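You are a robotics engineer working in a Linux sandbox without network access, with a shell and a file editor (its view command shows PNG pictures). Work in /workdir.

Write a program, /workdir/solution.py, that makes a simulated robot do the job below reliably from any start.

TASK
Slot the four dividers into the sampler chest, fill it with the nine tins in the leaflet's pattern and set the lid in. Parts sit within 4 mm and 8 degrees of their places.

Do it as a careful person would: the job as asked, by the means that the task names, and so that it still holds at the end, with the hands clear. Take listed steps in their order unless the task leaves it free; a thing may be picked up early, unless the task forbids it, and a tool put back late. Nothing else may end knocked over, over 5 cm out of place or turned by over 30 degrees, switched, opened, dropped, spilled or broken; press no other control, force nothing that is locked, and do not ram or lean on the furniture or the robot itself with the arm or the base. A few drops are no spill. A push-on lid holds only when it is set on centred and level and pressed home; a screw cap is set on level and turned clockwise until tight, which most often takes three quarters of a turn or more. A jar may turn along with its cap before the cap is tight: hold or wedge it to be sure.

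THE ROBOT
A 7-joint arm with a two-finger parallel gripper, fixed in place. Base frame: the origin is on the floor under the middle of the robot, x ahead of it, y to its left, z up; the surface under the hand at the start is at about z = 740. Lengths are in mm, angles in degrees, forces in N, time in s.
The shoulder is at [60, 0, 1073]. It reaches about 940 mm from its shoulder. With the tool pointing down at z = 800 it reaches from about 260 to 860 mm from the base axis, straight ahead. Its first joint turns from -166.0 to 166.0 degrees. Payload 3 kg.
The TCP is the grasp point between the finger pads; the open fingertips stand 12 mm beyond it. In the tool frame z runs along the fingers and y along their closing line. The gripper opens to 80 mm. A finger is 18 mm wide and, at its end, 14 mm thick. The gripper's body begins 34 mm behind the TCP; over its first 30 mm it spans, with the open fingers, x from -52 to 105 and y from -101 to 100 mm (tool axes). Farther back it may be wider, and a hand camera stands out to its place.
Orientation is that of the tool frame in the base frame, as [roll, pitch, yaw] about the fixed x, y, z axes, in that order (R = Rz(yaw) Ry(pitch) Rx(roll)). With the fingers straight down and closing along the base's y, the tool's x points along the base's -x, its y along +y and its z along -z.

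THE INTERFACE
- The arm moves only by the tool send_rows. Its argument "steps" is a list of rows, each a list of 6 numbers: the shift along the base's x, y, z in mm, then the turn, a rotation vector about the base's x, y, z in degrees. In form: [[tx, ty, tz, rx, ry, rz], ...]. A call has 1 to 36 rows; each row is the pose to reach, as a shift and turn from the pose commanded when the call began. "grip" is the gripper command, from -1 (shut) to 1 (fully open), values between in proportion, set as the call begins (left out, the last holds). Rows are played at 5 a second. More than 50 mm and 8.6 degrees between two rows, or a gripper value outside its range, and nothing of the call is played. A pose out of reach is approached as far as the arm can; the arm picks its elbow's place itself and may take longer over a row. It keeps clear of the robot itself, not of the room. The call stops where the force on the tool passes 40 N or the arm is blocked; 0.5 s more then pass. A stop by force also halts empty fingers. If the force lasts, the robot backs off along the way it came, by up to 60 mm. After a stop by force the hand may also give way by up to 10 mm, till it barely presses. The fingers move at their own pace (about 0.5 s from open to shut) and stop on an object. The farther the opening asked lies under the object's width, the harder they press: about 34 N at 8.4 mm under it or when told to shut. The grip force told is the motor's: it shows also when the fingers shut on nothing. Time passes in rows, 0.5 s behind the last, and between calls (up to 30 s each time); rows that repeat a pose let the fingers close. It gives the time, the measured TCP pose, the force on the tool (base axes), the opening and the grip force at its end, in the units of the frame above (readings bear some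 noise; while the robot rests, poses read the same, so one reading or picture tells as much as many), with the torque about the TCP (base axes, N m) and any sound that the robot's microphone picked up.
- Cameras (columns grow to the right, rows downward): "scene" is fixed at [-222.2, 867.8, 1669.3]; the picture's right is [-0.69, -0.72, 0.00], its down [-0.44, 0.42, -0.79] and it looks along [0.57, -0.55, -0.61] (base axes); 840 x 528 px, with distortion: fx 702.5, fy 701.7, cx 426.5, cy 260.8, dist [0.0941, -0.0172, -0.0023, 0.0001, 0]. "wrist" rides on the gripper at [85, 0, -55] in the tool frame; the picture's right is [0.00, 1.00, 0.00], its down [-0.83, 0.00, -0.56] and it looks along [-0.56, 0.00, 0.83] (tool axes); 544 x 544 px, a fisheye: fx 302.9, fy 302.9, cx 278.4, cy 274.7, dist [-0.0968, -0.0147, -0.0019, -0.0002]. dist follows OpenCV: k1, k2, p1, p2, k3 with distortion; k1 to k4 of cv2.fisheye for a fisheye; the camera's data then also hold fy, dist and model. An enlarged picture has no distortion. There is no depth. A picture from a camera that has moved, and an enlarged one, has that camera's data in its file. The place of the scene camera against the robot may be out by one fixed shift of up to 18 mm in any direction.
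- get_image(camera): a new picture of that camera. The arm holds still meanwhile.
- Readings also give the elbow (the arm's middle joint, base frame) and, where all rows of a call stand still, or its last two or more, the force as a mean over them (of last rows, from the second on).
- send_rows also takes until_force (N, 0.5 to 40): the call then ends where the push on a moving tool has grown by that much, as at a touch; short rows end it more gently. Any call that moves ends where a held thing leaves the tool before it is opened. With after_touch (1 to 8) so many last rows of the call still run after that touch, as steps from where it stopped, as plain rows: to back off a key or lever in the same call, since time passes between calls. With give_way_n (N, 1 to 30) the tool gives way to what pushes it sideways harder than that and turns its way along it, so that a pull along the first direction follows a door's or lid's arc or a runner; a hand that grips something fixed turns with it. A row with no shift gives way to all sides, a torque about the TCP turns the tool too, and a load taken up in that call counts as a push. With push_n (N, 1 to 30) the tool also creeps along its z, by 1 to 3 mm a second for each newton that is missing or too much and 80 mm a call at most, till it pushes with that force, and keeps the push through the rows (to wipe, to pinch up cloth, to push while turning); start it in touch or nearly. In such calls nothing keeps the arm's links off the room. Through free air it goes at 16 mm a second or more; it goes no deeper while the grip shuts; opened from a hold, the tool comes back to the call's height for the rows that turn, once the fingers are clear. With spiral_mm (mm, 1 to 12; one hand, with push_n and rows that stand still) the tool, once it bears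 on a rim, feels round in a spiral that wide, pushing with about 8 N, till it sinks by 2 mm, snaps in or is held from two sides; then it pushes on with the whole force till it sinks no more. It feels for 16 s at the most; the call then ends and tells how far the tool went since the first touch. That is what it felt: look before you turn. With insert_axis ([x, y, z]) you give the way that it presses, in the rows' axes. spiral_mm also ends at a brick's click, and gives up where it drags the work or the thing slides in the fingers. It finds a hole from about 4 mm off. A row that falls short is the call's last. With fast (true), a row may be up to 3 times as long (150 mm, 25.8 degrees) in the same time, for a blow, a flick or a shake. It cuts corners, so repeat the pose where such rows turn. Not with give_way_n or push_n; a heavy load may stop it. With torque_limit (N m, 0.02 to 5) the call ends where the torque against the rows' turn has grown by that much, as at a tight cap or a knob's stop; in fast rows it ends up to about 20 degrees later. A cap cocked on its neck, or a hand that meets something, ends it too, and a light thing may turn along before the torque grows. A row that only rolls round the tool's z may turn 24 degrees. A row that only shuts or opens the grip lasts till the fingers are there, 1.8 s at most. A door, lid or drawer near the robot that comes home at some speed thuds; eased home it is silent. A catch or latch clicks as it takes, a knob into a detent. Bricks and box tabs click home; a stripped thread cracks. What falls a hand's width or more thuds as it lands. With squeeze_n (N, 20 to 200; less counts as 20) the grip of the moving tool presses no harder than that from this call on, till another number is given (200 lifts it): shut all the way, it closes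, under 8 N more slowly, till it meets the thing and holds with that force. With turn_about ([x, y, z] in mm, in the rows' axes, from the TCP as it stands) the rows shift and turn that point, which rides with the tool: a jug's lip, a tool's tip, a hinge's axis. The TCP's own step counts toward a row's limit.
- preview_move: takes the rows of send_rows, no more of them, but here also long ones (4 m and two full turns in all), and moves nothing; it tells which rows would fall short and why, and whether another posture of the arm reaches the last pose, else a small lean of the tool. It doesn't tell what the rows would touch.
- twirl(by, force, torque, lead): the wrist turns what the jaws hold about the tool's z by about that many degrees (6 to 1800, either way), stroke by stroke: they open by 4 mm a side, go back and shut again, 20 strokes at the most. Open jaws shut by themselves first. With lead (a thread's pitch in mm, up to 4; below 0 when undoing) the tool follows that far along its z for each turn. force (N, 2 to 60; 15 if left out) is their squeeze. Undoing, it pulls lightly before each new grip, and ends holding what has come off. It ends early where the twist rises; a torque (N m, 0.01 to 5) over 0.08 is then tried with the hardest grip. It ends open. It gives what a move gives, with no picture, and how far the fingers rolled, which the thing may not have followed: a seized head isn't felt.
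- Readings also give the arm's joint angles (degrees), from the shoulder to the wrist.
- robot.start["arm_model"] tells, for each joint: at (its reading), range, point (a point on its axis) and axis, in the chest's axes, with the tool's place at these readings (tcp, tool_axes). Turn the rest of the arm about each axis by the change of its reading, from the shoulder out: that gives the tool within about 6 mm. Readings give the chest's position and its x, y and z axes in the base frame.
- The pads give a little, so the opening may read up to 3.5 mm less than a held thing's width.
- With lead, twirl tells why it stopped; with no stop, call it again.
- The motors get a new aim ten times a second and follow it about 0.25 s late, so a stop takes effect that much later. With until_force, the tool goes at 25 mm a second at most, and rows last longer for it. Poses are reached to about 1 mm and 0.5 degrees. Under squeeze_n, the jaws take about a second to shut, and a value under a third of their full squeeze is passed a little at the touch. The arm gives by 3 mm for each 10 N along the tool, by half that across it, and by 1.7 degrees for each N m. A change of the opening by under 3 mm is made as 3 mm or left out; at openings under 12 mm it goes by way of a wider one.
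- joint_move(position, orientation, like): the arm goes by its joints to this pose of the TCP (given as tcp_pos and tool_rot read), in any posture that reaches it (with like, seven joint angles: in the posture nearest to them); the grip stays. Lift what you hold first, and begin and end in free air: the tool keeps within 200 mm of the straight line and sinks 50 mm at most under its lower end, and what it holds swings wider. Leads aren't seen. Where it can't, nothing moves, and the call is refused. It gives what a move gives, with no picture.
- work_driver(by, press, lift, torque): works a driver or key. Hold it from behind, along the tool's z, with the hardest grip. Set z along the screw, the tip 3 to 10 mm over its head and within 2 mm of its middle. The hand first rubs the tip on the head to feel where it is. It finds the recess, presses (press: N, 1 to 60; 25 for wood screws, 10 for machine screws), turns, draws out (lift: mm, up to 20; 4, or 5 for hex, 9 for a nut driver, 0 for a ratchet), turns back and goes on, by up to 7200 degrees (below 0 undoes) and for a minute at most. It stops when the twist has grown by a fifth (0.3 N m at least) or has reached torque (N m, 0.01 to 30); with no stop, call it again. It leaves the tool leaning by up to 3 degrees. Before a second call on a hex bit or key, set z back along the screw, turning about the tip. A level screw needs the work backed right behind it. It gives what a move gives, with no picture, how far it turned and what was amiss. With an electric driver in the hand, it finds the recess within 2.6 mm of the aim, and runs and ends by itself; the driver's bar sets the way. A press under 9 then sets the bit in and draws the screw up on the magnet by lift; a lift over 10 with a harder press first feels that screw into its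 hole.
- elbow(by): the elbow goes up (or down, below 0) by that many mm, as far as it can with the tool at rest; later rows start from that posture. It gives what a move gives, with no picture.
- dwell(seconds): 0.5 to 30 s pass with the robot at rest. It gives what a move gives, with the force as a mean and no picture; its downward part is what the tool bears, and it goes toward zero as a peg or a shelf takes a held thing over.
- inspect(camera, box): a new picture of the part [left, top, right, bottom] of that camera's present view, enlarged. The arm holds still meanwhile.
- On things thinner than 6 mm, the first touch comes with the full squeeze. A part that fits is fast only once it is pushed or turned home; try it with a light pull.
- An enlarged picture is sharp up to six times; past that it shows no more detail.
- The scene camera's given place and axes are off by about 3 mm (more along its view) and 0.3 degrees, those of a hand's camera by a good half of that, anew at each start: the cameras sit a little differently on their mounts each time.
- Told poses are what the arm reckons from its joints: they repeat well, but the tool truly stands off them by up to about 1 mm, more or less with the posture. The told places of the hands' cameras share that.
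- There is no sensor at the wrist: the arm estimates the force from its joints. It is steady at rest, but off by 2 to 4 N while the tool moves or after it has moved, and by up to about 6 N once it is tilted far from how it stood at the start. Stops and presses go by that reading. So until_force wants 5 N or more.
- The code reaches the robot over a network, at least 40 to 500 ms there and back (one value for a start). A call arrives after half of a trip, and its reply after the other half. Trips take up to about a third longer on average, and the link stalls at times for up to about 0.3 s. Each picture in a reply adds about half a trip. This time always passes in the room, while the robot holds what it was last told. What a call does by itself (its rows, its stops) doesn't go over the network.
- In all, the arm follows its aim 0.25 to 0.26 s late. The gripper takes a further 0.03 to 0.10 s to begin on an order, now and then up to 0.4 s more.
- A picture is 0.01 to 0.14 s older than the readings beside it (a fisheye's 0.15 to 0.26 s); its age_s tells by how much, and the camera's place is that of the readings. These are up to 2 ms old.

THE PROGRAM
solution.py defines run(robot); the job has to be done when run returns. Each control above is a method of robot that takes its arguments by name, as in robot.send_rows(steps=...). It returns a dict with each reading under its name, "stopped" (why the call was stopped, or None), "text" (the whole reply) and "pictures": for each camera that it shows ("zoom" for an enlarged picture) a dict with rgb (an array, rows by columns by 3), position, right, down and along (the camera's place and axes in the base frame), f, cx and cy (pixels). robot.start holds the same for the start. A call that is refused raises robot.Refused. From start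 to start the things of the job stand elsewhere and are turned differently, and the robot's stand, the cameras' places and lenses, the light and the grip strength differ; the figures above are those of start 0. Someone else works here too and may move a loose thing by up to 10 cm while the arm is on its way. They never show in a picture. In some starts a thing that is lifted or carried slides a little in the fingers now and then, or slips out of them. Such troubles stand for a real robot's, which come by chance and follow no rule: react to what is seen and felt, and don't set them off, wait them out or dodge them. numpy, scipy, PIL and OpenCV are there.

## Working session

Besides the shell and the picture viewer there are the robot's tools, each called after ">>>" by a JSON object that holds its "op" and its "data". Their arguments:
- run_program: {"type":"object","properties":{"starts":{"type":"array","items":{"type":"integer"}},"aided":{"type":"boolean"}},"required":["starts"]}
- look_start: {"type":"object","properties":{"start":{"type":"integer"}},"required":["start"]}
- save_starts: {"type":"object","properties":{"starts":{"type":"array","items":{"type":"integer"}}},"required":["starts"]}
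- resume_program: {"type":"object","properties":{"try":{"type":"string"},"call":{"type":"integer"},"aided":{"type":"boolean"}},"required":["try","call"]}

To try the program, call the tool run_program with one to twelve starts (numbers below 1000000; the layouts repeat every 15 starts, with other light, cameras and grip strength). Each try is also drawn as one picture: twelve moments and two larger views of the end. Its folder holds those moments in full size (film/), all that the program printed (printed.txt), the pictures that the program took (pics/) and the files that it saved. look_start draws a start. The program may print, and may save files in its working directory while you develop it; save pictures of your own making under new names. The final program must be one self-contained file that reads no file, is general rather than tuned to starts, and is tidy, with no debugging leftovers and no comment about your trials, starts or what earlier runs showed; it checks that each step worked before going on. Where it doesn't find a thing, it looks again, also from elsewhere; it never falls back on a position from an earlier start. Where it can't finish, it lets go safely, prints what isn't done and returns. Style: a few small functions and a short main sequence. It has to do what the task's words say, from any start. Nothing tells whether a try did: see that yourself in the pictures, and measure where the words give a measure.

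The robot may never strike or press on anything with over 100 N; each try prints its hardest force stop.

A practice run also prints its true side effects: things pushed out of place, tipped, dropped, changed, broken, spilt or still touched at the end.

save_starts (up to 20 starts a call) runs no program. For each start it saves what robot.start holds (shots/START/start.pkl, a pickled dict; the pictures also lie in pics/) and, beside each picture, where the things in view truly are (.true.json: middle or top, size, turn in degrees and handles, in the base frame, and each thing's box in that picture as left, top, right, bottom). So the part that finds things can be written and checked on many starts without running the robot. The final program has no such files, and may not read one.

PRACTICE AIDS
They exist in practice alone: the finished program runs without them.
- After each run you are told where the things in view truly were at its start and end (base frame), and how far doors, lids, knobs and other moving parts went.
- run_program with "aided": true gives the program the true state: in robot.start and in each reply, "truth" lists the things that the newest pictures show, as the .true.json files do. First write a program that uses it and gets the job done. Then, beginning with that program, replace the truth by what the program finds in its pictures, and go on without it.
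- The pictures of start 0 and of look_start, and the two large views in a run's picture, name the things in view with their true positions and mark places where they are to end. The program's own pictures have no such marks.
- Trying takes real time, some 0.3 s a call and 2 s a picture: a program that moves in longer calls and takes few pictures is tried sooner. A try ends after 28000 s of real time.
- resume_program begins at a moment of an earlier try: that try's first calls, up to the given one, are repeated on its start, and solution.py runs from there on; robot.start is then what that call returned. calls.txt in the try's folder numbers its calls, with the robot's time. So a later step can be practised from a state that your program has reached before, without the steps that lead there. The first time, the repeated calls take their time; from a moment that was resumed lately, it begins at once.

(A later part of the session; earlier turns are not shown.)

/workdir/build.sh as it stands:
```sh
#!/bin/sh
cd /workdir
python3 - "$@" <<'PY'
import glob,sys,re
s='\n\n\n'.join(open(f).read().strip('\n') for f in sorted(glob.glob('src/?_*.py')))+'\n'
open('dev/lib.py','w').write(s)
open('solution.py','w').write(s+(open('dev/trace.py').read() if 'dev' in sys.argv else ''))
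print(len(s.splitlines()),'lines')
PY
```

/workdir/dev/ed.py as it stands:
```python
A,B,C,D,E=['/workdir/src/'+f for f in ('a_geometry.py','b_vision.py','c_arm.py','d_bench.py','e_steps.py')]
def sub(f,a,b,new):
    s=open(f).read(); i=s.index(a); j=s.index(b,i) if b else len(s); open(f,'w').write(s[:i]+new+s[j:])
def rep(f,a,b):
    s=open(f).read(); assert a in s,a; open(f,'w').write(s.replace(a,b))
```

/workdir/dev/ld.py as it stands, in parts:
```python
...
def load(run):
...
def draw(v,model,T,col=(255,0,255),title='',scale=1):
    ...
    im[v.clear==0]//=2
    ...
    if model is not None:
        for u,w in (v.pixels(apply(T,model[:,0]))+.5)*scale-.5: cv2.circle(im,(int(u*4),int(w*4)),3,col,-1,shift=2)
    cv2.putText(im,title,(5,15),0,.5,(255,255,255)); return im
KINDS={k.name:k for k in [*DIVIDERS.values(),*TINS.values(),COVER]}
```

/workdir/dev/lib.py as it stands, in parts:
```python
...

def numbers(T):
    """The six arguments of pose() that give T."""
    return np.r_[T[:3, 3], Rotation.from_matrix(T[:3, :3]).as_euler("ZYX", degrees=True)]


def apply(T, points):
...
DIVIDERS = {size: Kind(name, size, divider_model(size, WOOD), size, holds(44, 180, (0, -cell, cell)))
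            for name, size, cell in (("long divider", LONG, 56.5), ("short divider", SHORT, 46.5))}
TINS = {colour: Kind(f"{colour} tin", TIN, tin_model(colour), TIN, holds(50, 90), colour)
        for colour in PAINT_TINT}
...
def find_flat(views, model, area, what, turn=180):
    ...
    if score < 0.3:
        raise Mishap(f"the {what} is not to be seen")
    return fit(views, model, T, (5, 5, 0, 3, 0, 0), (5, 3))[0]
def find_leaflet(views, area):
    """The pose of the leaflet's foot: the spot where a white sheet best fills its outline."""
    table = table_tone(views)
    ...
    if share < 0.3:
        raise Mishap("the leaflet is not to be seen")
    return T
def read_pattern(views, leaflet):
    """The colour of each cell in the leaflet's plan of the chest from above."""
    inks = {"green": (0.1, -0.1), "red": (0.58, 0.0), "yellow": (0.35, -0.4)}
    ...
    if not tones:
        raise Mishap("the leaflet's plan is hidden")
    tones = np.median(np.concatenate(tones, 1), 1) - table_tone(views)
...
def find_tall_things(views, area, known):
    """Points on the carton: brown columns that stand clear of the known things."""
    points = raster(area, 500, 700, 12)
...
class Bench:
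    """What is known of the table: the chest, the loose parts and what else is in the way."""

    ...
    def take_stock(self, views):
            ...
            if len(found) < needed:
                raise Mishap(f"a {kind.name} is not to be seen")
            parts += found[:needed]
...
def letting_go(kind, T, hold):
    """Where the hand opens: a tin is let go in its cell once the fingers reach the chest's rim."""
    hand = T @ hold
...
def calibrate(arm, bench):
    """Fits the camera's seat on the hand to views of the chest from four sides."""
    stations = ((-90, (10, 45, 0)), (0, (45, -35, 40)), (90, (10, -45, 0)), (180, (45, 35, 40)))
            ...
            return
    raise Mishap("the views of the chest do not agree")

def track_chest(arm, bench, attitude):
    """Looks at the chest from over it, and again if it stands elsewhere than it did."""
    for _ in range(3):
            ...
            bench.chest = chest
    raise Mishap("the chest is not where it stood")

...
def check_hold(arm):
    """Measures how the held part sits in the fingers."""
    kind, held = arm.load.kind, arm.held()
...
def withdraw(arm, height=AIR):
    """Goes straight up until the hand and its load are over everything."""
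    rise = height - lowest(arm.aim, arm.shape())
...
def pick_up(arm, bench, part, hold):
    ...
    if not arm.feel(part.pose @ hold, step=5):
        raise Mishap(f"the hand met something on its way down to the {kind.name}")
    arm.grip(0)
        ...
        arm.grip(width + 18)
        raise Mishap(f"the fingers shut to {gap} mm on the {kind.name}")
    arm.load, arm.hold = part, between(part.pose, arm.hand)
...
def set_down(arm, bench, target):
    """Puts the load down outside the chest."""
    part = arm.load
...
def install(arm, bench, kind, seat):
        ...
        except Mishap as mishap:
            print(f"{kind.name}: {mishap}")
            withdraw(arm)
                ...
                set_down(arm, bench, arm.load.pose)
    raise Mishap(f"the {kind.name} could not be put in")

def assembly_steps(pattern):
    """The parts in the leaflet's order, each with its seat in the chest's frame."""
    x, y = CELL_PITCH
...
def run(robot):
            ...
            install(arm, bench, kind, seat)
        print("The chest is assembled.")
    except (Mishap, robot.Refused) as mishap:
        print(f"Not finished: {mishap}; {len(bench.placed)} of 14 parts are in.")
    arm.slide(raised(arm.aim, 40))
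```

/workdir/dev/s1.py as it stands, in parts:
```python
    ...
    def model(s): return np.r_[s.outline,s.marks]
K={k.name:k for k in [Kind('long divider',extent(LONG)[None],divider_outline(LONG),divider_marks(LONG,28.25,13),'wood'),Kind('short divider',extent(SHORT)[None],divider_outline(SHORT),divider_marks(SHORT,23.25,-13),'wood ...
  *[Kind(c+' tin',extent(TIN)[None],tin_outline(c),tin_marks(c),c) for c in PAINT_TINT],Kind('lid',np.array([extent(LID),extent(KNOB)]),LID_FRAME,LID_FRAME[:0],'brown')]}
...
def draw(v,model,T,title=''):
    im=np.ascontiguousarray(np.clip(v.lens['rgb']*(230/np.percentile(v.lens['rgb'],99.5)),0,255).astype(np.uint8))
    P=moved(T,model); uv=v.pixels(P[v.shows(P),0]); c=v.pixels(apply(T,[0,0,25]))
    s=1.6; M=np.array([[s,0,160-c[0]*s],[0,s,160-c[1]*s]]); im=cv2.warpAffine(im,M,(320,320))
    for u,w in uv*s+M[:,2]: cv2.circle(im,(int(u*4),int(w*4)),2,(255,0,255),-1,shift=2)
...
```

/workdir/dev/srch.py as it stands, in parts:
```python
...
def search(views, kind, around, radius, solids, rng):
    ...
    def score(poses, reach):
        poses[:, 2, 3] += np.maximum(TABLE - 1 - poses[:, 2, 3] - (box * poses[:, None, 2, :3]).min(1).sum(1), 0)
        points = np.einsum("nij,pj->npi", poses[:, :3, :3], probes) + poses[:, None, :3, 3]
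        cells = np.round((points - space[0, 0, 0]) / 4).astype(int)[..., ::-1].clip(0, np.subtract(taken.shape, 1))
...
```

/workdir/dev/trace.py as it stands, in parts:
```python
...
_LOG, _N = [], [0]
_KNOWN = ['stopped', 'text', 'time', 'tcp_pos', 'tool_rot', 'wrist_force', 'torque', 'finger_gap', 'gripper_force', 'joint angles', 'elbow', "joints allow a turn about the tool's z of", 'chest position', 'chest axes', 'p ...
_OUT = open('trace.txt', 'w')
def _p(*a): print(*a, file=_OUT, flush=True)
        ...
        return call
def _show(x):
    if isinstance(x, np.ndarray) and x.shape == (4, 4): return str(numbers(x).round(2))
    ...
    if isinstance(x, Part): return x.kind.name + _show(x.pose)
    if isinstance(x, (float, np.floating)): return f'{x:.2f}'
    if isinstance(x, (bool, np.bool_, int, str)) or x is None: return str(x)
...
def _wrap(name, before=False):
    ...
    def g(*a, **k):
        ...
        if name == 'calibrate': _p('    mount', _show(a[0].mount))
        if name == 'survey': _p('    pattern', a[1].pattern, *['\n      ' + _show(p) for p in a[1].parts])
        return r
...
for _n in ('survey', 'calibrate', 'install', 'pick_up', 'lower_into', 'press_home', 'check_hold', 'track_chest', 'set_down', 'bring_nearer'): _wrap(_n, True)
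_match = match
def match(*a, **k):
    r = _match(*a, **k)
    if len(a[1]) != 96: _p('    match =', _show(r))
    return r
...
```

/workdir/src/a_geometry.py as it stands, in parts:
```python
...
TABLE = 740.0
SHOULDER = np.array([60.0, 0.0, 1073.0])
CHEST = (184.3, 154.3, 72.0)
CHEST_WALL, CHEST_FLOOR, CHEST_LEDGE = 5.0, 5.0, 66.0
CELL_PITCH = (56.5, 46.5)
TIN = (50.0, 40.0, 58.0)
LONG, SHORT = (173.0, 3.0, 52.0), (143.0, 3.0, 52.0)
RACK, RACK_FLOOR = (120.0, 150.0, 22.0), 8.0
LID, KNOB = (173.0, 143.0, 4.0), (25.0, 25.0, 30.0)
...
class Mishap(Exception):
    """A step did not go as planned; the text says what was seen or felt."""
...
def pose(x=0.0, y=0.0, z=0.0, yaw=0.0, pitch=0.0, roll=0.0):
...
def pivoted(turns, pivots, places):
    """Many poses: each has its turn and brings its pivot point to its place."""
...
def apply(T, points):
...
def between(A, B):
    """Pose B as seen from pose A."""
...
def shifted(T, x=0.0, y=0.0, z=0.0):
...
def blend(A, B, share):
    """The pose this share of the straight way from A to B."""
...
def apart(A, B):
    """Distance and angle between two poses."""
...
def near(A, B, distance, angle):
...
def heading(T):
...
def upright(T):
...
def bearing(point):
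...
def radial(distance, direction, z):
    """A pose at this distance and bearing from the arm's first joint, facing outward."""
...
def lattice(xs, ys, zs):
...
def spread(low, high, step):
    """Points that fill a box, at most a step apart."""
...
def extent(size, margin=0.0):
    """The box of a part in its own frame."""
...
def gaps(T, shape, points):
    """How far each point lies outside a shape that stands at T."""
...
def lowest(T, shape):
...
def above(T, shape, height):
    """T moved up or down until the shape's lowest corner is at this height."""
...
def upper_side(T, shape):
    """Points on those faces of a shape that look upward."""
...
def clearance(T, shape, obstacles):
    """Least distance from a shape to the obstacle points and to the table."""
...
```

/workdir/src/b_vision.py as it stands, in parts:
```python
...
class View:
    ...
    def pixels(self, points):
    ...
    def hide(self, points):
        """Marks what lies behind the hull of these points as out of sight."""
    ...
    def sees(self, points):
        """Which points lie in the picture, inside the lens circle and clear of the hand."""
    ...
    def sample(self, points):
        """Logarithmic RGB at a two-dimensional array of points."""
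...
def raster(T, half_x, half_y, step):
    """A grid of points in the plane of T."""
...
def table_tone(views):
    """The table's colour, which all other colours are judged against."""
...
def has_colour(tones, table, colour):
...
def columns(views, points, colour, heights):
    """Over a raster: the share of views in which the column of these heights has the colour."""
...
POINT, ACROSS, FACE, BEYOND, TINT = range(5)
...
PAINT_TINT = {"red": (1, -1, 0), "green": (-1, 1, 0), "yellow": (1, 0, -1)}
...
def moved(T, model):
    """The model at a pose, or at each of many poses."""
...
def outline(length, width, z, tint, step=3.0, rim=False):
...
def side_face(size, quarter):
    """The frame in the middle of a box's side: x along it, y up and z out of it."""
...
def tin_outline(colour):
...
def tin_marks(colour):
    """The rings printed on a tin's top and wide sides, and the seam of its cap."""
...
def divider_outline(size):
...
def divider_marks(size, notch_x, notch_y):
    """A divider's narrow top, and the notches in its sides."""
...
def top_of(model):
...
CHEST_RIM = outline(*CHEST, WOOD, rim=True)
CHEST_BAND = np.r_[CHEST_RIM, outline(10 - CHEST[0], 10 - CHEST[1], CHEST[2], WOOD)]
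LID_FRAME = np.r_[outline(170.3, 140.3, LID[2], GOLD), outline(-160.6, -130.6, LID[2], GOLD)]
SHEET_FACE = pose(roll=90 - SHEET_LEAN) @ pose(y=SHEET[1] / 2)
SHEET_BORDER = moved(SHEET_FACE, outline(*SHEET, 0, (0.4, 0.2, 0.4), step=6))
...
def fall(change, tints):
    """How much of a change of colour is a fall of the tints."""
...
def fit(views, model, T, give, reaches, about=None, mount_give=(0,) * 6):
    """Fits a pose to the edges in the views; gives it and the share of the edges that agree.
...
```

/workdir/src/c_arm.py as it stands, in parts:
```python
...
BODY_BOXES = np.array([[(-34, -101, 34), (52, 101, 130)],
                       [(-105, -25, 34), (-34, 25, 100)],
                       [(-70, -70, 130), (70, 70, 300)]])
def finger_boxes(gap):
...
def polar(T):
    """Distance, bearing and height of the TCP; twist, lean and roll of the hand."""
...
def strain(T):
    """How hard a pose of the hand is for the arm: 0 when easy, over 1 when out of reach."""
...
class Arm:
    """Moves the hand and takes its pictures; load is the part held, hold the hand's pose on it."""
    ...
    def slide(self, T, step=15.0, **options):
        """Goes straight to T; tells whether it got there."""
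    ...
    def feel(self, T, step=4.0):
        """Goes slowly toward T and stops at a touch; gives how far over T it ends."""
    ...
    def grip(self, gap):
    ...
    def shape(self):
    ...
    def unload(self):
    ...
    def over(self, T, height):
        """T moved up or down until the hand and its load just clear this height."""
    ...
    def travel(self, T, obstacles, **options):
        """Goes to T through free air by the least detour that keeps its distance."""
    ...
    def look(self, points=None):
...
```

```bash
cd /workdir; cat > src/d_bench.py <<'EOF'
# ---------------------------------------------------------------- the parts

CUBE = Rotation.create_group("O")
LEANS = (0, 12, -12, 22, -22, 30, -30, 38, -38, 45, -45)
DEPTHS = (20, 12, 4.5)


@dataclass(eq=False)
class Hold:
    """A way to hold a part: a spot on one of its faces, and the hand's pose on that spot."""
    spot: np.ndarray
    hand: np.ndarray
    width: float
    cost: float


@dataclass(eq=False)
class Kind:
    name: str
    colour: str
    shape: np.ndarray
    outline: np.ndarray
    marks: np.ndarray
    holds: list

    def __post_init__(self):
        self.model, self.height = np.r_[self.outline, self.marks], self.shape[:, 1, 2].max()


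@dataclass(eq=False)
class Part:
    """A loose part; it is lost while its pose is only a guess."""
    kind: Kind
    pose: np.ndarray
    lost: bool = False


def holds_at(spots, shape):
    """All holds at these spots (frame, width between the pads, cost), the soundest first."""
    points, holds = np.concatenate([spread(*box, 6) for box in shape]), []
    for lean, depth in itertools.product(LEANS, DEPTHS):
        hand = above(pose(pitch=lean), finger_boxes(0), -depth)
        flaw = max(lean / 30, -lean / 15) + (DEPTHS[0] - depth) / 4
        holds += [Hold(spot, hand, width, cost + flaw) for spot, width, cost in spots
                  if gaps(spot @ hand, BODY_BOXES, points).min() > 3]
    return sorted(holds, key=lambda hold: hold.cost)


def box_holds(size):
    """The holds on all faces of a box that fit between the fingers."""
    spots = []
    for turn in pivoted(CUBE, np.zeros(3), (0, 0, size[2] / 2)):
        length, width, height = size @ np.abs(turn[:3, :3])
        for shift in (0, -0.326, 0.326, -0.44, 0.44) if width < 70 else ():
            spots.append((turn @ pose(shift * length, 0, height / 2), width, 16 * shift ** 2 + 1 - turn[2, 2]))
    return holds_at(spots, extent(size)[None])


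LONG_DIVIDER, SHORT_DIVIDER = DIVIDERS = [
    Kind(name, "wood", extent(size)[None], divider_outline(size), divider_marks(size, *notch), box_holds(size))
    for name, size, notch in (("long divider", LONG, (28.25, 13)), ("short divider", SHORT, (23.25, -13)))]
TIN_HOLDS = box_holds(TIN)
TINS = {colour: Kind(f"{colour} tin", colour, extent(TIN)[None], tin_outline(colour), tin_marks(colour), TIN_HOLDS)
        for colour in PAINT_TINT}
LID_SHAPE = np.array([extent(LID), extent(KNOB)])
COVER = Kind("lid", "brown", LID_SHAPE, LID_FRAME, LID_FRAME[:0],
             holds_at([(pose(z=KNOB[2], yaw=turn), KNOB[0], 0) for turn in range(0, 360, 30)], LID_SHAPE))

CELLS = [(column, row) for row in (1, 0, -1) for column in (-1, 0, 1)]
RACK_SLOTS = [(kind, pose(0, y, RACK_FLOOR))
              for kind, y in ((LONG_DIVIDER, 60), (LONG_DIVIDER, 20), (SHORT_DIVIDER, -20), (SHORT_DIVIDER, -60))]
CHEST_WALLS = np.array([np.sort(apply(side_face(CHEST, quarter), [(-x, -y, -CHEST_WALL), (x, y, 0)]), axis=0)
                        for quarter in range(4) for x, y in [(CHEST[quarter % 2] / 2, CHEST[2] / 2)]])


# ---------------------------------------------------------------- finding things from above

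def find_flat(views, model, area, what, turn=180):
    T, score = match(views, model, area, 330, 600, 2, range(0, turn, 3))
    if score < 0.3:
        raise Mishap(f"the {what} is not to be seen")
    return fit(views, model, T, (5, 5, 0, 3, 0, 0), (5, 3))[0]


def find_leaflet(views, area):
    """The pose of the leaflet's foot: the spot where a white sheet best fills its outline."""
    table = table_tone(views)
    inside = lattice(np.linspace(-195, 195, 6), np.linspace(-135, 135, 4), [0])
    beside = lattice((-230, 230), (-135, -45, 45), [0])
    front = lattice(np.linspace(-195, 195, 6), [-20], [0])
    probes = np.r_[apply(SHEET_FACE, np.r_[inside, beside]), front]
    weights = np.r_[np.ones(len(inside)), -1.5 * np.ones(len(beside) + len(front))]
    spots = raster(area @ pose(200), 300, 400, 20).reshape(-1, 1, 3)
    best = (-np.inf, None)
    for yaw in heading(area) - 90 + np.arange(-60, 61, 6):
        points = spots + apply(pose(yaw=yaw), probes)
        scores = sum((view.sees(points) & has_colour(view.sample(points), table, "white")) @ weights
                     for view in views)
        if scores.max() > best[0]:
            best = scores.max(), pose(*spots[scores.argmax(), 0], yaw)
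    T, share = fit(views, SHEET_BORDER, best[1], (15, 15, 0, 5, 0, 0), (25, 12, 6))
    if share < 0.3:
        raise Mishap("the leaflet is not to be seen")
    return T


def read_pattern(views, leaflet):
    """The colour of each cell in the leaflet's plan of the chest from above."""
    inks = {"green": (0.1, -0.1), "red": (0.58, 0.0), "yellow": (0.35, -0.4)}
    patches = np.array([(101 + 26 * column, -105 + 21.5 * row, 0) for column, row in CELLS])
    points = apply(leaflet @ SHEET_FACE, patches[:, None] + lattice((-8, 8), (-6, 0, 6), [0]))
    tones = [view.sample(points) for view in views if view.sees(points).all()]
    if not tones:
        raise Mishap("the leaflet's plan is hidden")
    tones = np.median(np.concatenate(tones, 1), 1) - table_tone(views)
    return [min(inks, key=lambda ink: np.hypot(*(np.subtract(inks[ink], (r - g, b - g)))))
            for r, g, b in tones]


def find_tins(views, area, kind, count):
    """The clearest tins of a kind that stand on the table."""
    points, found = raster(area, 380, 620, 3), []
    votes = ndimage.gaussian_filter(columns(views, points, kind.colour, (12, 25, 38, 50)), 3)
    peaks, last = ndimage.label((votes == ndimage.maximum_filter(votes, 25)) & (votes > 0.25))
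    for peak in range(1, last + 1):
        T, score = match(views, top_of(kind.model), pose(*points[peaks == peak][0]), 26, 26, 1, range(0, 180, 6))
        if score > 0.17:
            found.append((score, Part(kind, T)))
    if len(found) < count:
        raise Mishap(f"a {kind.name} is not to be seen")
    return [part for _, part in sorted(found, key=lambda entry: -entry[0])[:count]]


def find_tall_things(views, area, known):
    """Points on the carton: brown columns that stand clear of the known things."""
    points = raster(area, 500, 700, 12)
    tall = ndimage.binary_opening(columns(views, points, "brown", (30, 60, 90, 120)) > 0.7, np.ones((3, 3)))
    for T, radius in known:
        tall &= np.linalg.norm(points - T[:3, 3], axis=-1) > radius
    return points[tall] + [0, 0, 135]


def find_bare_table(views, area):
    """Points of bare table within easy reach."""
    points = raster(area, 300, 450, 10)
    bare = ndimage.minimum_filter(ndimage.median_filter(columns(views, points, "table", [0]), 3), 7)
    distance = np.linalg.norm(points[..., :2] - SHOULDER[:2], axis=-1)
    return points[(bare > 0.4) & (distance > 440) & (distance < 720)]


class Bench:
    """What is known of the table: the chest, the loose parts and what else is in the way."""

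    def __init__(self, views, area):
        chest = find_flat(views, CHEST_BAND, area, "chest")
        self.chest = chest if chest[:3, 1] @ area[:3, 0] > 0 else chest @ pose(yaw=180)
        leaflet = find_leaflet(views, area)
        self.pattern, self.placed = read_pattern(views, leaflet), []
        dividers = np.concatenate([moved(T, top_of(kind.marks)) for kind, T in RACK_SLOTS])
        self.rack = find_flat(views, dividers, area, "rack", 360)
        self.parts = [Part(kind, self.rack @ T) for kind, T in RACK_SLOTS]
        self.parts.append(Part(COVER, find_flat(views, LID_FRAME, area, "lid")))
        for colour, kind in TINS.items():
            self.parts += find_tins(views, area, kind, self.pattern.count(colour))
        sheet = apply(leaflet @ SHEET_FACE, spread((-215, -150, 0), (215, 155, 0), 15))
        known = [(self.chest, 170), (self.rack, 160)] + [(part.pose, 60) for part in self.parts]
        self.fixtures = np.r_[sheet, find_tall_things(views, area, known)]
        self.bare = find_bare_table(views, area)

    def solids(self, but=None):
        """Pose and shape of the chest, the rack and all parts but one."""
        return ([(self.chest, CHEST_WALLS), (self.rack, extent(RACK)[None])]
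                + [(self.chest @ seat, kind.shape) for kind, seat in self.placed]
                + [(part.pose, part.kind.shape) for part in self.parts if part is not but])

    def obstacles(self, but=None):
        return np.concatenate([upper_side(T, shape) for T, shape in self.solids(but)] + [self.fixtures])

    def free_spots(self, part):
        """The roomiest spots of bare table, well apart."""
        room, spots = spatial.KDTree(self.obstacles(but=part)[:, :2]).query(self.bare[:, :2])[0], []
        while len(spots) < 3 and room.max(initial=0) > 45:
            spots.append(pose(*self.bare[room.argmax()]))
            room[np.linalg.norm(self.bare - spots[-1][:3, 3], axis=1) < 100] = 0
        return spots


# ---------------------------------------------------------------- finding a part that lies anyhow

class Search:
    """Looks for a part in any pose round a point, among the solids that are known."""

    def __init__(self, views, kind, point, radius, solids):
        self.views, self.kind, self.table = views, kind, table_tone(views)
        self.middle, self.rng = np.array([0, 0, kind.height / 2]), np.random.default_rng(len(solids))
        self.space = np.array([raster(pose(*point[:2], TABLE + z), radius, radius, 4) for z in range(2, 110, 4)])
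        self.taken = np.any([gaps(T, shape + [(-3, -3, -2), (3, 3, -2)], self.space) == 0 for T, shape in solids], 0)
        coloured = np.array([columns(views, layer, kind.colour, [0]) for layer in self.space]) > 0.7
        self.spots = self.space[coloured & ~self.taken]

    def overlap(self, poses):
        """How much of the part lies in other things."""
        box = self.kind.shape[0]
        probes = spread(*(0.8 * box + 0.2 * box.mean(0)), 25)
        points = np.einsum("nij,pj->npi", poses[:, :3, :3], probes) + poses[:, None, :3, 3]
        cells = np.round((points - self.space[0, 0, 0]) / 4).astype(int)[..., ::-1]
        return self.taken[tuple(cells.clip(0, np.subtract(self.taken.shape, 1)).T)].mean(0)

    def likeness(self, poses, reach):
        """How well the part's colour fills its outline at each pose, and ends there."""
        model = self.kind.outline[np.linspace(0, len(self.kind.outline) - 1, 60).astype(int)]
        placed, agreeing, shown = moved(poses, model), 0, 15
        for view in self.views:
            core, inner, outer = (view.sample(placed[..., POINT, :] + way * placed[..., ACROSS, :])
                                  for way in (-reach - 3, -reach, reach))
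            edges = np.clip(fall(outer - inner, model[:, TINT]) / 0.3, -0.5, 1)
            filled, shows = has_colour(core, self.table, self.kind.colour), view.shows(placed)
            agreeing, shown = agreeing + (edges * filled * shows).sum(1), shown + shows.sum(1)
        return agreeing / shown - self.overlap(poses)

    def on_table(self, poses):
        depths = (self.kind.shape[0] * poses[:, None, 2, :3]).min(1).sum(1)
        poses[:, 2, 3] = np.maximum(poses[:, 2, 3], TABLE - 1 - depths)
        return poses

    def climb(self, poses, reach, keep):
        """Improves the best of the poses by random nudges; gives them, the best first."""
        poses = poses[np.argsort(-self.likeness(poses, reach))[:keep]]
        scores, levers = self.likeness(poses, reach), np.linalg.norm(self.kind.shape[0, 1] * (1 - np.eye(3)), axis=1)
        for _ in range(30):
            nudges = self.rng.normal(size=(keep, 6)) * reach * self.rng.choice([0, 0.4, 1.5], (keep, 6))
            pivots = self.rng.choice(self.kind.outline[:, POINT], keep)
            turns = Rotation.from_rotvec(nudges[:, 3:] / levers)
            tried = self.on_table(poses @ pivoted(turns, pivots, pivots + nudges[:, :3]))
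            gains = np.maximum(self.likeness(tried, reach) - scores, 0)
            poses[gains > 0], scores = tried[gains > 0], scores + gains
        return poses[np.argsort(-scores)]

    def guesses(self, count=30000):
        """The likeliest poses that differ from each other."""
        if not len(self.spots):
            return []
        tilts = Rotation.from_rotvec(self.rng.normal(size=(count, 3)) * self.rng.choice([0, 0.4], (count, 1)))
        yaws = Rotation.from_euler("z", self.rng.uniform(0, 2 * np.pi, (count, 1)))
        turns = tilts * yaws * CUBE[self.rng.integers(len(CUBE), size=count)]
        poses = self.on_table(pivoted(turns, self.middle, self.rng.choice(self.spots, count)))
        for reach, keep in ((7, 1500), (4, 600), (2.5, 300)):
            poses = self.climb(poses, reach, keep)
        guesses = []
        while len(poses) and len(guesses) < 8:
            guesses.append(poses[0])
            middles = poses[:, :3, :3] @ self.middle + poses[:, :3, 3]
            poses = poses[np.linalg.norm(middles - middles[0], axis=1) > 6]
        return guesses

    def best_of(self, guesses):
        """Fits each guess; gives the best pose and the share of its edges that agree."""
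        fits = [fit(self.views, self.kind.model, T, (3, 3, 3, 4, 4, 4), (6, 3), about=T @ pose(*self.middle))
                for T in guesses]
        poses, shares = map(np.array, zip(*fits))
        return fits[np.argmax(shares + (self.likeness(poses, 3) if self.kind is not COVER else 0))]

    def result(self, expected):
        T, share = self.best_of(expected + self.guesses())
        size = np.ptp(self.kind.shape[0], axis=0)
        flips = [F for F in pivoted(CUBE, self.middle, self.middle) if np.abs(size @ np.abs(F[:3, :3]) - size).max() < 20]
        return self.best_of([T @ F for F in flips])
EOF
cat > src/e_steps.py <<'EOF'
# ---------------------------------------------------------------- planning a move

AIR = TABLE + CHEST[2] + 20
APPROACHES = [(0, 18, pose()), (2, 8, pose())] + [
    (2 + turn / 10, 18 + turn / 2, pose(**{axis: side * turn}))
    for turn in (15, 30) for axis in ("yaw", "roll") for side in (1, -1)]


@dataclass
class Move:
    """Takes a part to a target; the hand comes to it at entry, so far open, and then has the hold."""
    cost: float
    hold: Hold
    entry: np.ndarray
    opening: float
    target: np.ndarray


def hand_cost(hand, gap, obstacles):
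    """How awkward a pose of the hand is; infinite where the hand can't be."""
    effort = max(strain(hand), strain(hand + np.outer((0, 0, 80, 0), (0, 0, 0, 1))))
    if hand[2, 2] < 0.5 or effort > 1:
        return np.inf
    fingers = clearance(shifted(hand, z=4), finger_boxes(gap), obstacles)
    body = clearance(hand, BODY_BOXES, obstacles)
    if fingers < 2 or body < 4:
        return np.inf
    return 2 * effort ** 2 + 2 / fingers + 12 / body + abs(polar(hand)[3]) / 400


def letting_go(kind, target, hold):
    """Where the hand opens: a tin is let go in its cell once the fingers reach the chest's rim."""
    hand = target @ hold
    if kind in TINS.values() and lowest(target, kind.shape) > TABLE + 1:
        return above(hand, np.r_[finger_boxes(0), BODY_BOXES], TABLE + CHEST[2] + 2.5)
    return hand


def moves(kind, start, targets, obstacles, shunned=()):
    """Yields ever better moves that take a part from the start to one of the targets."""
    bound, ups = np.inf, np.reshape(targets, (-1, 4, 4))[:, 2]
    for hold in itertools.takewhile(lambda hold: hold.cost < bound, kind.holds):
        grasp = hold.spot @ hold.hand
        ends = list(itertools.compress(targets, ups @ grasp[:, 2] > 0.5))
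        if not ends or start[2] @ grasp[:, 2] < 0.2:
            continue
        for cost, margin, skew in APPROACHES:
            entry, opening = start @ hold.spot @ skew @ hold.hand, min(hold.width + margin, 80)
            cost += hold.cost + sum(np.exp(-np.hypot(*apart(entry, T)) / 20) for T in shunned)
            if cost < bound and (cost := cost + hand_cost(entry, opening, obstacles)) < bound:
                costs = [cost + hand_cost(letting_go(kind, T, grasp), hold.width + 10, obstacles) for T in ends]
                if min(costs) < bound:
                    bound = min(costs)
                    yield Move(bound, hold, entry, opening, ends[np.argmin(costs)])
                break


def resting_poses(bench, part):
    """Yields the ways to put a part down between two grips, those nearest to upright first."""
    kind, obstacles = part.kind, bench.obstacles(but=part)

    def laid(frames, turns, room):
        poses = [above(frame @ turn @ pose(z=-kind.height / 2), kind.shape, TABLE) for frame in frames for turn in turns]
        return [T for T in poses if gaps(T, kind.shape, obstacles).min() > room]

    spots = [spot @ pose(yaw=yaw) for spot in bench.free_spots(part) for yaw in range(0, 360, 45)]
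    yield laid(spots, [pose()], 20)
    if kind in DIVIDERS:
        walls = [bench.chest @ side_face(CHEST, quarter) @ pose(x, CHEST[2] / 2, 3, roll=-8)
                 @ pose(y=kind.shape[0, 1, 0] - CHEST[2]) for quarter in range(4) for x in (0, -40, 40)]
        yield laid(walls, [pose(yaw=end, roll=face) for end in (90, -90) for face in (90, -90)], 1)
    if kind is not COVER:
        yield laid(spots, [pose(roll=90, pitch=0) @ pose(yaw=q) for q in range(0, 360, 180 if kind in DIVIDERS else 90)], 20)


def move_home(bench, part, seat):
    """The best move of an upright part straight into its seat, if there is one."""
    seats = [bench.chest @ seat @ pose(yaw=yaw) for yaw in (0, 180)] if upright(part.pose) else []
    return min(moves(part.kind, part.pose, seats, bench.obstacles(but=part), bench.shunned),
               key=lambda move: move.cost, default=None)


def move_aside(bench, part, seat):
    """The best move to a resting pose from which the fewest further moves reach the seat."""
    targets, obstacles = [bench.chest @ seat @ pose(yaw=yaw) for yaw in (0, 180)], bench.obstacles(but=part)
    for poses in resting_poses(bench, part):
        targets = [T for T in poses if any(moves(part.kind, T, targets, obstacles))]
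        if found := list(moves(part.kind, part.pose, targets, obstacles, bench.shunned)):
            return found[-1]
    raise Mishap("no grip takes it from where it lies")


def handiest(bench, kind, seat):
    """The part of a kind to take next: the outermost divider, or the tin that is easiest to get."""
    parts = [part for part in bench.parts if part.kind is kind]
    return parts[0] if kind in DIVIDERS else min(
        parts, key=lambda part: getattr(move_home(bench, part, seat), "cost", np.inf))


# ---------------------------------------------------------------- looking

OVERLOOKS = ((520, -32, 1150, 15), (620, -11, 1150, 0), (520, 11, 1150, 0), (600, 32, 1150, -15),
             (640, 20, 1100, 30), (480, 0, 1120, 0), (640, -24, 1100, -20), (560, -42, 1120, 30))


def survey(arm, camera):
    """Takes stock of the table that the scene camera faces, from further places while something is missing."""
    reach = (TABLE + 30 - camera["position"][2]) / camera["along"][2]
    middle, views = bearing(np.add(camera["position"], np.multiply(camera["along"], reach))), []
    for distance, side, height, twist in OVERLOOKS:
        arm.travel(radial(distance, middle + side, height) @ pose(yaw=twist), np.zeros((0, 3)), grip=1)
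        views.append(arm.look())
        if len(views) >= 4:
            try:
                return Bench(views[-4:], radial(640, middle, TABLE))
            except Mishap as mishap:
                missing = mishap
    raise missing


def hover(arm, bench, hand, **options):
    """Takes the hand to a pose to look from, or as near to it as is easy."""
    obstacles, inward = bench.obstacles(but=arm.load), -radial(0, bearing(hand[:3, 3]), 0)[:2, 0]
    while (strain(hand) > 0.7 or arm.room(hand, obstacles) < 15) and polar(hand)[0] > 400:
        hand = shifted(hand, *inward * 10, 4)
    arm.travel(hand, obstacles, **options)


def look_round(arm, bench, point, stations):
    """Views of a point from stations: the hand's twist, and its offset in its own axes."""
    views = []
    for twist, offset in stations:
        hover(arm, bench, pose(*point[:2], TABLE, bearing(point) + twist) @ pose(*offset), grip=1)
        views.append(arm.look())
    return views


def calibrate(arm, bench):
    """Fits the camera's seat on the hand to views of the chest from four sides."""
    stations = ((-90, (10, 45, 160)), (0, (45, -35, 200)), (90, (10, -45, 160)), (180, (45, 35, 200)))
    for _ in range(3):
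        views = look_round(arm, bench, bench.chest[:3, 3], stations)
        chest = match(views, CHEST_BAND, bench.chest, 120, 120, 2, range(-30, 31, 2))[0]
        bench.chest, share = fit(views, CHEST_RIM, chest, (5, 5, 0, 3, 0, 0), (8, 5, 3, 1.5, 1),
                                 mount_give=(2, 2, 2, 0.1, 0.1, 0.1))
        if share > 0.65 and near(views[0].mount, np.eye(4), 12, 1):
            arm.mount = views[0].mount
            return
    raise Mishap("the views of the chest do not agree")


def track_chest(arm, bench, yaw):
    """Looks at the chest from over it, and again if it stands elsewhere than it did."""
    for height in (160, 175, 190):
        hover(arm, bench, pose(*apply(bench.chest, (0, 0, height)), yaw) @ pose(30))
        view = arm.look()
        if arm.load and arm.load.kind is not COVER:
            view.hide(apply(arm.held(), spread(*arm.load.kind.shape[0] + [[-3], [3]], 25)))
        chest, share = fit([view], CHEST_RIM, bench.chest, (3, 3, 0, 2, 0, 0), (3, 2, 1))
        if share > 0.5:
            bench.chest = blend(bench.chest, chest, 0.5) if near(chest, bench.chest, 1.5, 1) else chest
            return
        chest, score = match([view], CHEST_BAND, bench.chest, 120, 120, 1.5, range(-40, 41, 2))
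        if score > 0.2:
            bench.chest = chest
    raise Mishap("the chest is not where it stood")


def locate(arm, bench, part, yaw):
    """Measures the pose of an upright part from close over it."""
    kind, top = part.kind, top_of(part.kind.marks if part.kind in DIVIDERS else part.kind.model)
    hover(arm, bench, pose(*part.pose[:2, 3], max(AIR + 20, part.pose[2, 3] + kind.height + 40), yaw), grip=1)
    view = arm.look(apply(part.pose, spread(*kind.shape[0] + [(-20, -20, 0), (20, 20, 0)], 50)))
    window, yaws = ((25, 25), range(-90, 90, 3)) if kind in TINS.values() else ((25, 15), range(-12, 13))
    T, score = match([view], top, part.pose, *window, 0.5, yaws)
    T, share = fit([view], top, T, (2, 2, 0, 3, 0, 0), (2, 1.5))
    if score < 0.25 or share < 0.4:
        raise Mishap("it is not where it stood")
    part.pose = T


def settled(T, shape):
    """A measured pose, set level and on the table or in the rack where it nearly is."""
    axis = T[:3, np.abs(T[2, :3]).argmax()] * np.sign(T[2, np.abs(T[2, :3]).argmax()])
    if axis[2] < np.cos(np.radians(5)):
        return T
    middle = shape[0].mean(0)
    T = pivoted(Rotation.from_rotvec([np.cross(axis, (0, 0, 1))]), apply(T, middle), apply(T, middle))[0] @ T
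    level = min(TABLE + np.array([0, RACK_FLOOR, RACK[2]]), key=lambda level: abs(lowest(T, shape) - level))
    return above(T, shape, level) if abs(lowest(T, shape) - level) < 3 else T


def find_again(arm, bench, part, expected):
    """Looks round the place where a part was lost, then from higher up and further afield."""
    kind, point = part.kind, apply(part.pose, (0, 0, part.kind.height / 2))
    for height, radius, turn in ((220, 170, 0), (290, 240, -15), (350, 330, 10)):
        views = look_round(arm, bench, point, [(twist + turn, (-40, 0, height)) for twist in (-75, 10, 95, 175)])
        standing = [match(views, top_of(kind.model), pose(*point[:2], TABLE + z), radius, radius, 1.5, range(0, 180, 4))[0]
                    for z in ((0, RACK[2], CHEST[2]) if kind is COVER else (0,))]
        T, share = Search(views, kind, point, radius, bench.solids(but=part)).result(expected + standing)
        if share > 0.35:
            part.pose, part.lost = settled(T, kind.shape), False
            return
    raise Mishap("it is not to be found")


def check_hold(arm):
    """Measures how the held part sits in the fingers."""
    kind, held = arm.load.kind, arm.held()
    if kind is COVER:
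        T, share = fit([arm.look()], kind.model, held, (3, 0.3, 3, 5, 4, 1), (8, 4, 2, 1), about=arm.hand)
    elif kind in DIVIDERS:
        top = top_of(kind.marks) * np.array([1, 1, 1, 1, 0])[:, None]
        points = apply(held, top[:, POINT])
        points = points[apply(np.linalg.inv(arm.hand), points)[:, 0] < -10]
        view = arm.look(np.r_[points + 12, points - 12])
        T, share = fit([view], top, held, (3, 0.3, 0, 0.3, 0, 0), (4, 2, 1), about=arm.hand)
    else:
        view = arm.look(apply(held, spread(*kind.shape[0] + [[-6], [6]], 80)))
        slides = [arm.hand @ pose(x, 0, z) @ np.linalg.inv(arm.hold) for x in (0, -3, 3) for z in (0, -3, -6)]
        T, share = max((fit([view], kind.model, T, (2, 0.3, 2, 0, 3, 0), (2, 1), about=arm.hand) for T in slides),
                       key=lambda found: found[1])
    if share > 0.55:
        arm.hold = between(T, arm.hand)


# ---------------------------------------------------------------- handling

def backed_off(hand):
    """The hand, drawn back from a grip by the most upward way between the pads."""
    way = np.array([0, 0, 1]) - hand[2, 1] * hand[:3, 1]
    return shifted(hand, *25 * way / np.linalg.norm(way))


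def withdraw(arm, height=AIR):
    """Goes straight up until the hand and its load are over everything."""
    if arm.over(arm.aim, height)[2, 3] > arm.aim[2, 3] + 1:
        arm.slide(arm.over(arm.aim, height))


def over_part(part):
    """A height at which the hand is clear of a part and of all else."""
    return max(AIR, upper_side(part.pose, part.kind.shape)[:, 2].max() + 10)


def let_go(arm):
    part = arm.load
    arm.unload()
    arm.grip(arm.gap + 11)
    arm.slide(backed_off(arm.aim))
    withdraw(arm, over_part(part))


def pick_up(arm, bench, part, move):
    """Grips a part as the move asks and lifts it."""
    ready = backed_off(move.entry)
    high = above(ready, np.r_[finger_boxes(move.opening), BODY_BOXES], over_part(part))
    arm.travel(high, bench.obstacles(), grip=move.opening / 40 - 1)
    if (abs(move.entry[2, 1]) > 0.05 and arm.feel(ready, 5) > 4) or arm.feel(move.entry, 5) > 4:
        bench.shunned.append(move.entry)
        raise Mishap("the hand met something on its way down")
    arm.grip(0)
    gap, width = arm.gap, move.hold.width
    if not max(width - 4, width / 2) < gap < width + 2:
        arm.grip(move.opening)
        bench.shunned.append(move.entry)
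        raise Mishap(f"the fingers shut to {gap} mm")
    arm.load, arm.hold = part, move.hold.spot @ move.hold.hand @ between(move.entry, arm.hand)
    withdraw(arm)


def set_down(arm, bench, target):
    """Puts the load down outside the chest."""
    part, hand = arm.load, target @ arm.hold
    arm.travel(arm.over(hand, AIR), bench.obstacles(but=part))
    if arm.feel(shifted(hand, z=-4)) > 20:
        raise Mishap("something is in the way of putting it down")
    let_go(arm)
    part.pose, part.lost = target, not upright(target)


def put_aside(arm, bench):
    """Puts the load down wherever that is easiest in the hold that it has."""
    obstacles = bench.obstacles(but=arm.load)
    for poses in resting_poses(bench, arm.load):
        costs = [hand_cost(T @ arm.hold, arm.gap + 10, obstacles) for T in poses]
        if min(costs, default=np.inf) < np.inf:
            return set_down(arm, bench, poses[np.argmin(costs)])
    raise Mishap("there is no place to put it down")


def lower_into(arm, bench, seat):
    """Lowers the held part into its seat, looking anew and aiming aside each time that it catches."""
    part = arm.load
    for offset in ((0, 0), (0, 0), (1.2, 0), (-1.2, 0), (0, 1.2), (0, -1.2)):
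        track_chest(arm, bench, heading(bench.chest @ seat @ arm.hold))
        target = bench.chest @ seat @ pose(*offset)
        arm.travel(arm.over(target @ arm.hold, AIR), bench.obstacles(but=part))
        check_hold(arm)
        arm.slide(arm.over(target @ arm.hold, AIR - 10))
        end = shifted(letting_go(part.kind, target, arm.hold), z=0 if part.kind in TINS.values() else -2)
        if arm.feel(end, 3) < (5 if part.kind is COVER else 12):
            return
        withdraw(arm)
    raise Mishap("it catches on its way in")


def press_home(arm, bench, kind, seat):
    """Presses on a part's top with shut fingers, as upright as they reach, and feels its height."""
    top = pose(*apply(bench.chest @ seat, (0, 0, kind.height)), heading(arm.aim))
    outward = pose(yaw=bearing(top[:3, 3]) - heading(top))
    leaning = (top @ outward @ pose(pitch=-lean) @ outward.T for lean in range(0, 46, 5))
    hand = next((hand for hand in leaning if max(strain(hand), strain(shifted(hand, z=60))) < 0.9), top)
    corners = apply(hand, spread((-9, -14, -12), (9, 14, -12), 30))
    hand = shifted(hand, *top[:3, 3] - corners[corners[:, 2] < corners[:, 2].min() + 2].mean(0))
    arm.travel(arm.over(hand, max(AIR, top[2, 3] + 10)), bench.obstacles(), grip=-1)
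    height = arm.feel(shifted(hand, z=-7), 3) - 7
    withdraw(arm, AIR + 15)
    if not -4.5 < height < 2.5:
        raise Mishap("it does not sit at its height")


def advance(arm, bench, part, seat):
    """Makes the next move with a part; tells whether it is in its seat then."""
    if arm.load:
        put_aside(arm, bench)
    seats = [seat, seat @ pose(yaw=180)]
    if part.lost:
        find_again(arm, bench, part, [bench.chest @ seat, part.origin])
    if not any(near(part.pose, bench.chest @ seat, 5, 6) for seat in seats):
        if upright(part.pose):
            move = move_home(bench, part, seat)
            locate(arm, bench, part, heading(move.entry) if move else bearing(part.pose[:3, 3]) + 150)
        move = move_home(bench, part, seat)
        if not move:
            move = move_aside(bench, part, seat)
            pick_up(arm, bench, part, move)
            set_down(arm, bench, move.target)
            return False
        pick_up(arm, bench, part, move)
        lower_into(arm, bench, between(bench.chest, move.target))
        let_go(arm)
        part.pose = bench.chest @ seat
    press_home(arm, bench, part.kind, seat)
    return True


def install(arm, bench, kind, seat):
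    """Brings a part of this kind into a seat, by as many moves as its pose and any mishaps ask for."""
    part, bench.shunned = handiest(bench, kind, seat), []
    part.origin = part.pose
    for _ in range(14):
        try:
            if advance(arm, bench, part, seat):
                bench.parts.remove(part)
                bench.placed.append((kind, seat))
                return
        except Mishap as mishap:
            print(f"{kind.name}: {mishap}")
            part.lost = True
            withdraw(arm)
    raise Mishap(f"the {kind.name} could not be put in")


def assembly_steps(pattern):
    """The parts in the leaflet's order, each with its seat in the chest's frame."""
    x, y = CELL_PITCH
    steps = [(LONG_DIVIDER, pose(0, side * y / 2, CHEST_FLOOR)) for side in (1, -1)]
    steps += [(SHORT_DIVIDER, pose(side * x / 2, 0, CHEST_FLOOR, 90)) for side in (-1, 1)]
    steps += [(TINS[colour], pose(column * x, row * y, CHEST_FLOOR))
              for colour, (column, row) in zip(pattern, CELLS)]
    return steps + [(COVER, pose(z=CHEST_LEDGE))]


def run(robot):
    arm = Arm(robot)
    try:
        bench = survey(arm, robot.start["pictures"]["scene"])
        calibrate(arm, bench)
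        for kind, seat in assembly_steps(bench.pattern):
            install(arm, bench, kind, seat)
        print("The chest is assembled.")
    except (Mishap, robot.Refused) as mishap:
        print(f"Not finished: {mishap}")
    arm.slide(shifted(arm.aim, z=40))
EOF
cat > /tmp/e2.py <<'EOF'
from ed import *
T='/workdir/dev/trace.py'
rep(T,"def _show(x):","""def numbers(T):
    y, r, p = Rotation.from_matrix(T[:3, :3]).as_euler("ZXY", degrees=True)
    return np.r_[T[:3, 3], y, p, r]
import warnings as _w; _w.filterwarnings('ignore', message='Gimbal')
def _show(x):""")
rep(T,"    if isinstance(x, (float,","    if isinstance(x, Move): return f'MOVE cost {x.cost:.1f} w{x.hold.width:.0f} open {x.opening:.0f} hold {_show(x.hold.spot @ x.hold.hand)} entry {_show(x.entry)} to {_show(x.target)}'\n    if isinstance(x, (float,")
sub(T,"        if name == 'survey'","_match = match","""        if name == 'survey': _p('    pattern', r.pattern, *['\\n      ' + _show(p) for p in r.parts])
        if name in ('locate', 'find_again'): _p('    ->', _show(a[2]))
        if name == 'find_again': _LOG.append(('found', _N[0], a[2].kind.name, a[2].pose))
        return r
    globals()[name] = g
_find = find_again
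def find_again(arm, bench, part, *a):
    _LOG.append(('lost', _N[0], part.kind.name, part.pose, bench.solids(but=part), a, _pk.dumps((bench.chest, bench.rack, [(k.name, s) for k, s in bench.placed], [(p.kind.name, p.pose) for p in bench.parts if p is not part], bench.fixtures, bench.bare))))
    return _find(arm, bench, part, *a)
for _n in ('fit',): _wrap(_n)
for _n in ('survey', 'calibrate', 'install', 'locate', 'find_again', 'pick_up', 'lower_into', 'press_home', 'check_hold', 'track_chest', 'set_down', 'put_aside', 'move_aside'): _wrap(_n, True)
""")
rep(T,"    if len(a[1]) != 96: _p(","    _p(")
L='/workdir/dev/ld.py'
rep(L,"[*DIVIDERS.values(),","[*DIVIDERS,")
rep(L,"        for u,w in (v.pixels(apply(T,model[:,0]))+.5)","        P=moved(T,model)\n        for u,w in (v.pixels(P[v.shows(P),0])+.5)")
open(L,'a').write('''
def numbers(T):
    y, r, p = Rotation.from_matrix(T[:3, :3]).as_euler("ZXY", degrees=True)
    return np.r_[T[:3, 3], y, p, r]
''')
EOF
PYTHONPATH=dev python3 /tmp/e2.py && ./build.sh dev && cd dev && cat > u1.py <<'EOF'
import time; t0=time.time()
from ld import *
print('import',time.time()-t0,[len(k.holds) for k in KINDS.values()])
for run in sorted(glob.glob('../runs/008_*')+glob.glob('../runs/009_*')):
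    run=run.split('/')[-1]; L=load(run)
    vs=[view(x) for x in L[:4]]; middle=bearing(L[1].hand[:3,3])+11
    t0=time.time()
    try: b=Bench(vs,radial(640,middle,TABLE))
    except Mishap as m: print(run,m); continue
    truth=[t for x in L[:4] for t in x.truth]
    err=[min(np.hypot(*(p.pose[:2,3]-t['centre'][:2])) for t in truth) for p in b.parts]
    t1=time.time()-t0; t0=time.time(); b.shunned=[]; out=[]
    for kind,seat in assembly_steps(b.pattern):
        p=handiest(b,kind,seat); m=move_home(b,p,seat)
        s=''
        if not m: m=move_aside(b,p,seat); s='*'
        out.append(f'{s}{m.cost:.1f}/{numbers(m.hold.hand)[4]:.0f}'); b.parts.remove(p); b.placed.append((kind,seat))
    print(run[-2:],''.join(c[0] for c in b.pattern),f'{t1:.0f}s err {max(err):.1f} bare {len(b.bare)} plan {time.time()-t0:.0f}s',*out,flush=True)
EOF
python3 u1.py
```

```text
1199 lines
import 2.104006052017212 [2200, 2208, 3752, 3752, 3752, 338]
30 yrgryrgry 3s err 3.3 bare 602 plan 1s 2.3/0 2.3/0 2.1/0 1.7/0 1.2/0 1.1/0 1.0/0 1.2/0 1.0/0 1.6/12 0.9/0 1.6/0 1.7/0 2.2/22
31 yrgryrgry 3s err 3.3 bare 597 plan 4s 3.3/0 2.3/0 2.3/0 4.9/0 1.2/0 2.0/-12 3.1/30 1.0/0 1.2/0 4.7/12 1.4/0 3.4/-30 2.2/12 8.2/-30
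33 yrgryrgry 4s err 4.0 bare 564 plan 1s 2.4/0 2.4/0 2.2/0 1.9/0 1.9/0 0.9/0 1.6/0 1.1/0 2.1/0 1.1/0 1.9/0 1.5/0 3.3/-22 1.3/0
34 yrgryrgry 3s err 7.1 bare 836 plan 1s 2.4/0 2.4/0 2.2/0 1.7/0 1.3/0 0.8/0 0.8/0 0.8/0 1.6/0 1.7/0 1.7/0 1.6/0 3.0/0 1.6/12
36 yrgryrgry 3s err 3.3 bare 387 plan 2s 2.3/0 2.3/0 2.4/0 2.1/0 1.1/0 1.1/0 1.2/0 0.9/0 1.0/0 1.1/0 1.3/0 1.4/0 8.6/30 3.0/30
40 yrgryrgry 3s err 3.4 bare 682 plan 2s 2.2/0 2.2/0 2.4/0 1.9/0 1.5/0 1.2/0 1.0/0 1.0/0 1.1/0 1.1/0 1.8/0 0.8/0 5.8/12 2.2/22
45 yrgryrgry 4s err 2.7 bare 435 plan 1s 2.3/0 2.3/0 2.1/0 1.7/0 1.2/0 1.1/0 1.0/0 1.2/0 1.0/0 1.5/12 0.9/0 1.6/0 1.6/12 2.2/22
46 yrgryrgry 3s err 2.4 bare 599 plan 4s 3.2/0 2.3/0 2.3/0 4.9/0 1.2/0 2.0/-12 3.1/30 1.0/0 1.2/0 4.7/12 1.4/0 4.8/30 2.2/12 7.9/-30
47 yrgryrgry 3s err 3.1 bare 601 plan 1s 2.3/0 2.3/0 2.2/0 1.7/0 1.3/0 1.1/0 1.4/0 0.8/0 1.1/0 1.1/0 1.3/0 1.3/0 1.4/12 3.1/30
48 yrgryrgry 4s err 2.6 bare 647 plan 1s 2.4/0 2.4/0 2.2/0 1.9/0 1.9/0 0.9/0 1.5/0 1.1/0 1.8/0 1.1/0 1.9/0 1.5/0 3.1/-22 1.5/0
49 yrgryrgry 4s err 3.9 bare 678 plan 1s 2.4/0 2.4/0 2.2/0 1.7/0 1.3/0 0.8/0 0.8/0 0.8/0 1.6/0 1.7/0 1.8/0 1.6/0 3.0/0 1.6/12
50 yrgryrgry 3s err 5.7 bare 928 plan 1s 2.2/0 2.2/0 2.3/0 1.9/0 1.3/0 1.2/0 0.9/0 1.1/0 1.2/0 1.2/0 2.2/12 1.7/0 1.4/0 1.4/0
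51 yrgryrgry 3s err 4.9 bare 413 plan 1s 2.3/0 2.3/0 2.4/0 2.1/0 1.0/0 1.1/0 1.2/0 0.9/0 1.2/0 1.1/0 1.5/0 1.4/0 5.2/-38 3.0/30
52 yrgryrgry 4s err 3.8 bare 522 plan 1s 2.4/0 2.4/0 2.2/0 2.0/0 1.2/0 0.9/0 1.2/0 1.2/0 0.7/0 1.8/0 1.5/0 1.8/0 1.8/0 1.7/12
53 yrgryrgry 4s err 3.8 bare 734 plan 1s 2.3/0 2.3/0 2.2/0 1.8/0 1.2/0 1.1/0 1.1/0 1.3/0 1.0/0 1.8/0 1.0/0 2.8/22 0.9/0 4.3/30
54 yrgryrgry 3s err 2.0 bare 689 plan 1s 2.7/0 2.3/0 2.1/0 1.7/0 1.1/0 0.9/0 1.2/0 1.0/0 1.2/0 1.1/0 1.8/0 1.6/0 1.6/0 3.0/30
56 yrgryrgry 3s err 2.5 bare 753 plan 1s 2.2/0 2.2/0 2.3/0 1.8/0 1.9/0 1.2/0 1.0/0 1.0/0 2.8/-12 1.0/0 1.2/0 0.8/0 3.0/0 2.5/22
57 yrgryrgry 3s err 3.3 bare 593 plan 1s 2.4/0 2.4/0 2.2/0 1.9/0 1.0/0 1.0/0 1.2/0 1.1/0 1.0/0 1.2/0 1.3/0 1.6/0 1.0/0 1.6/12
```

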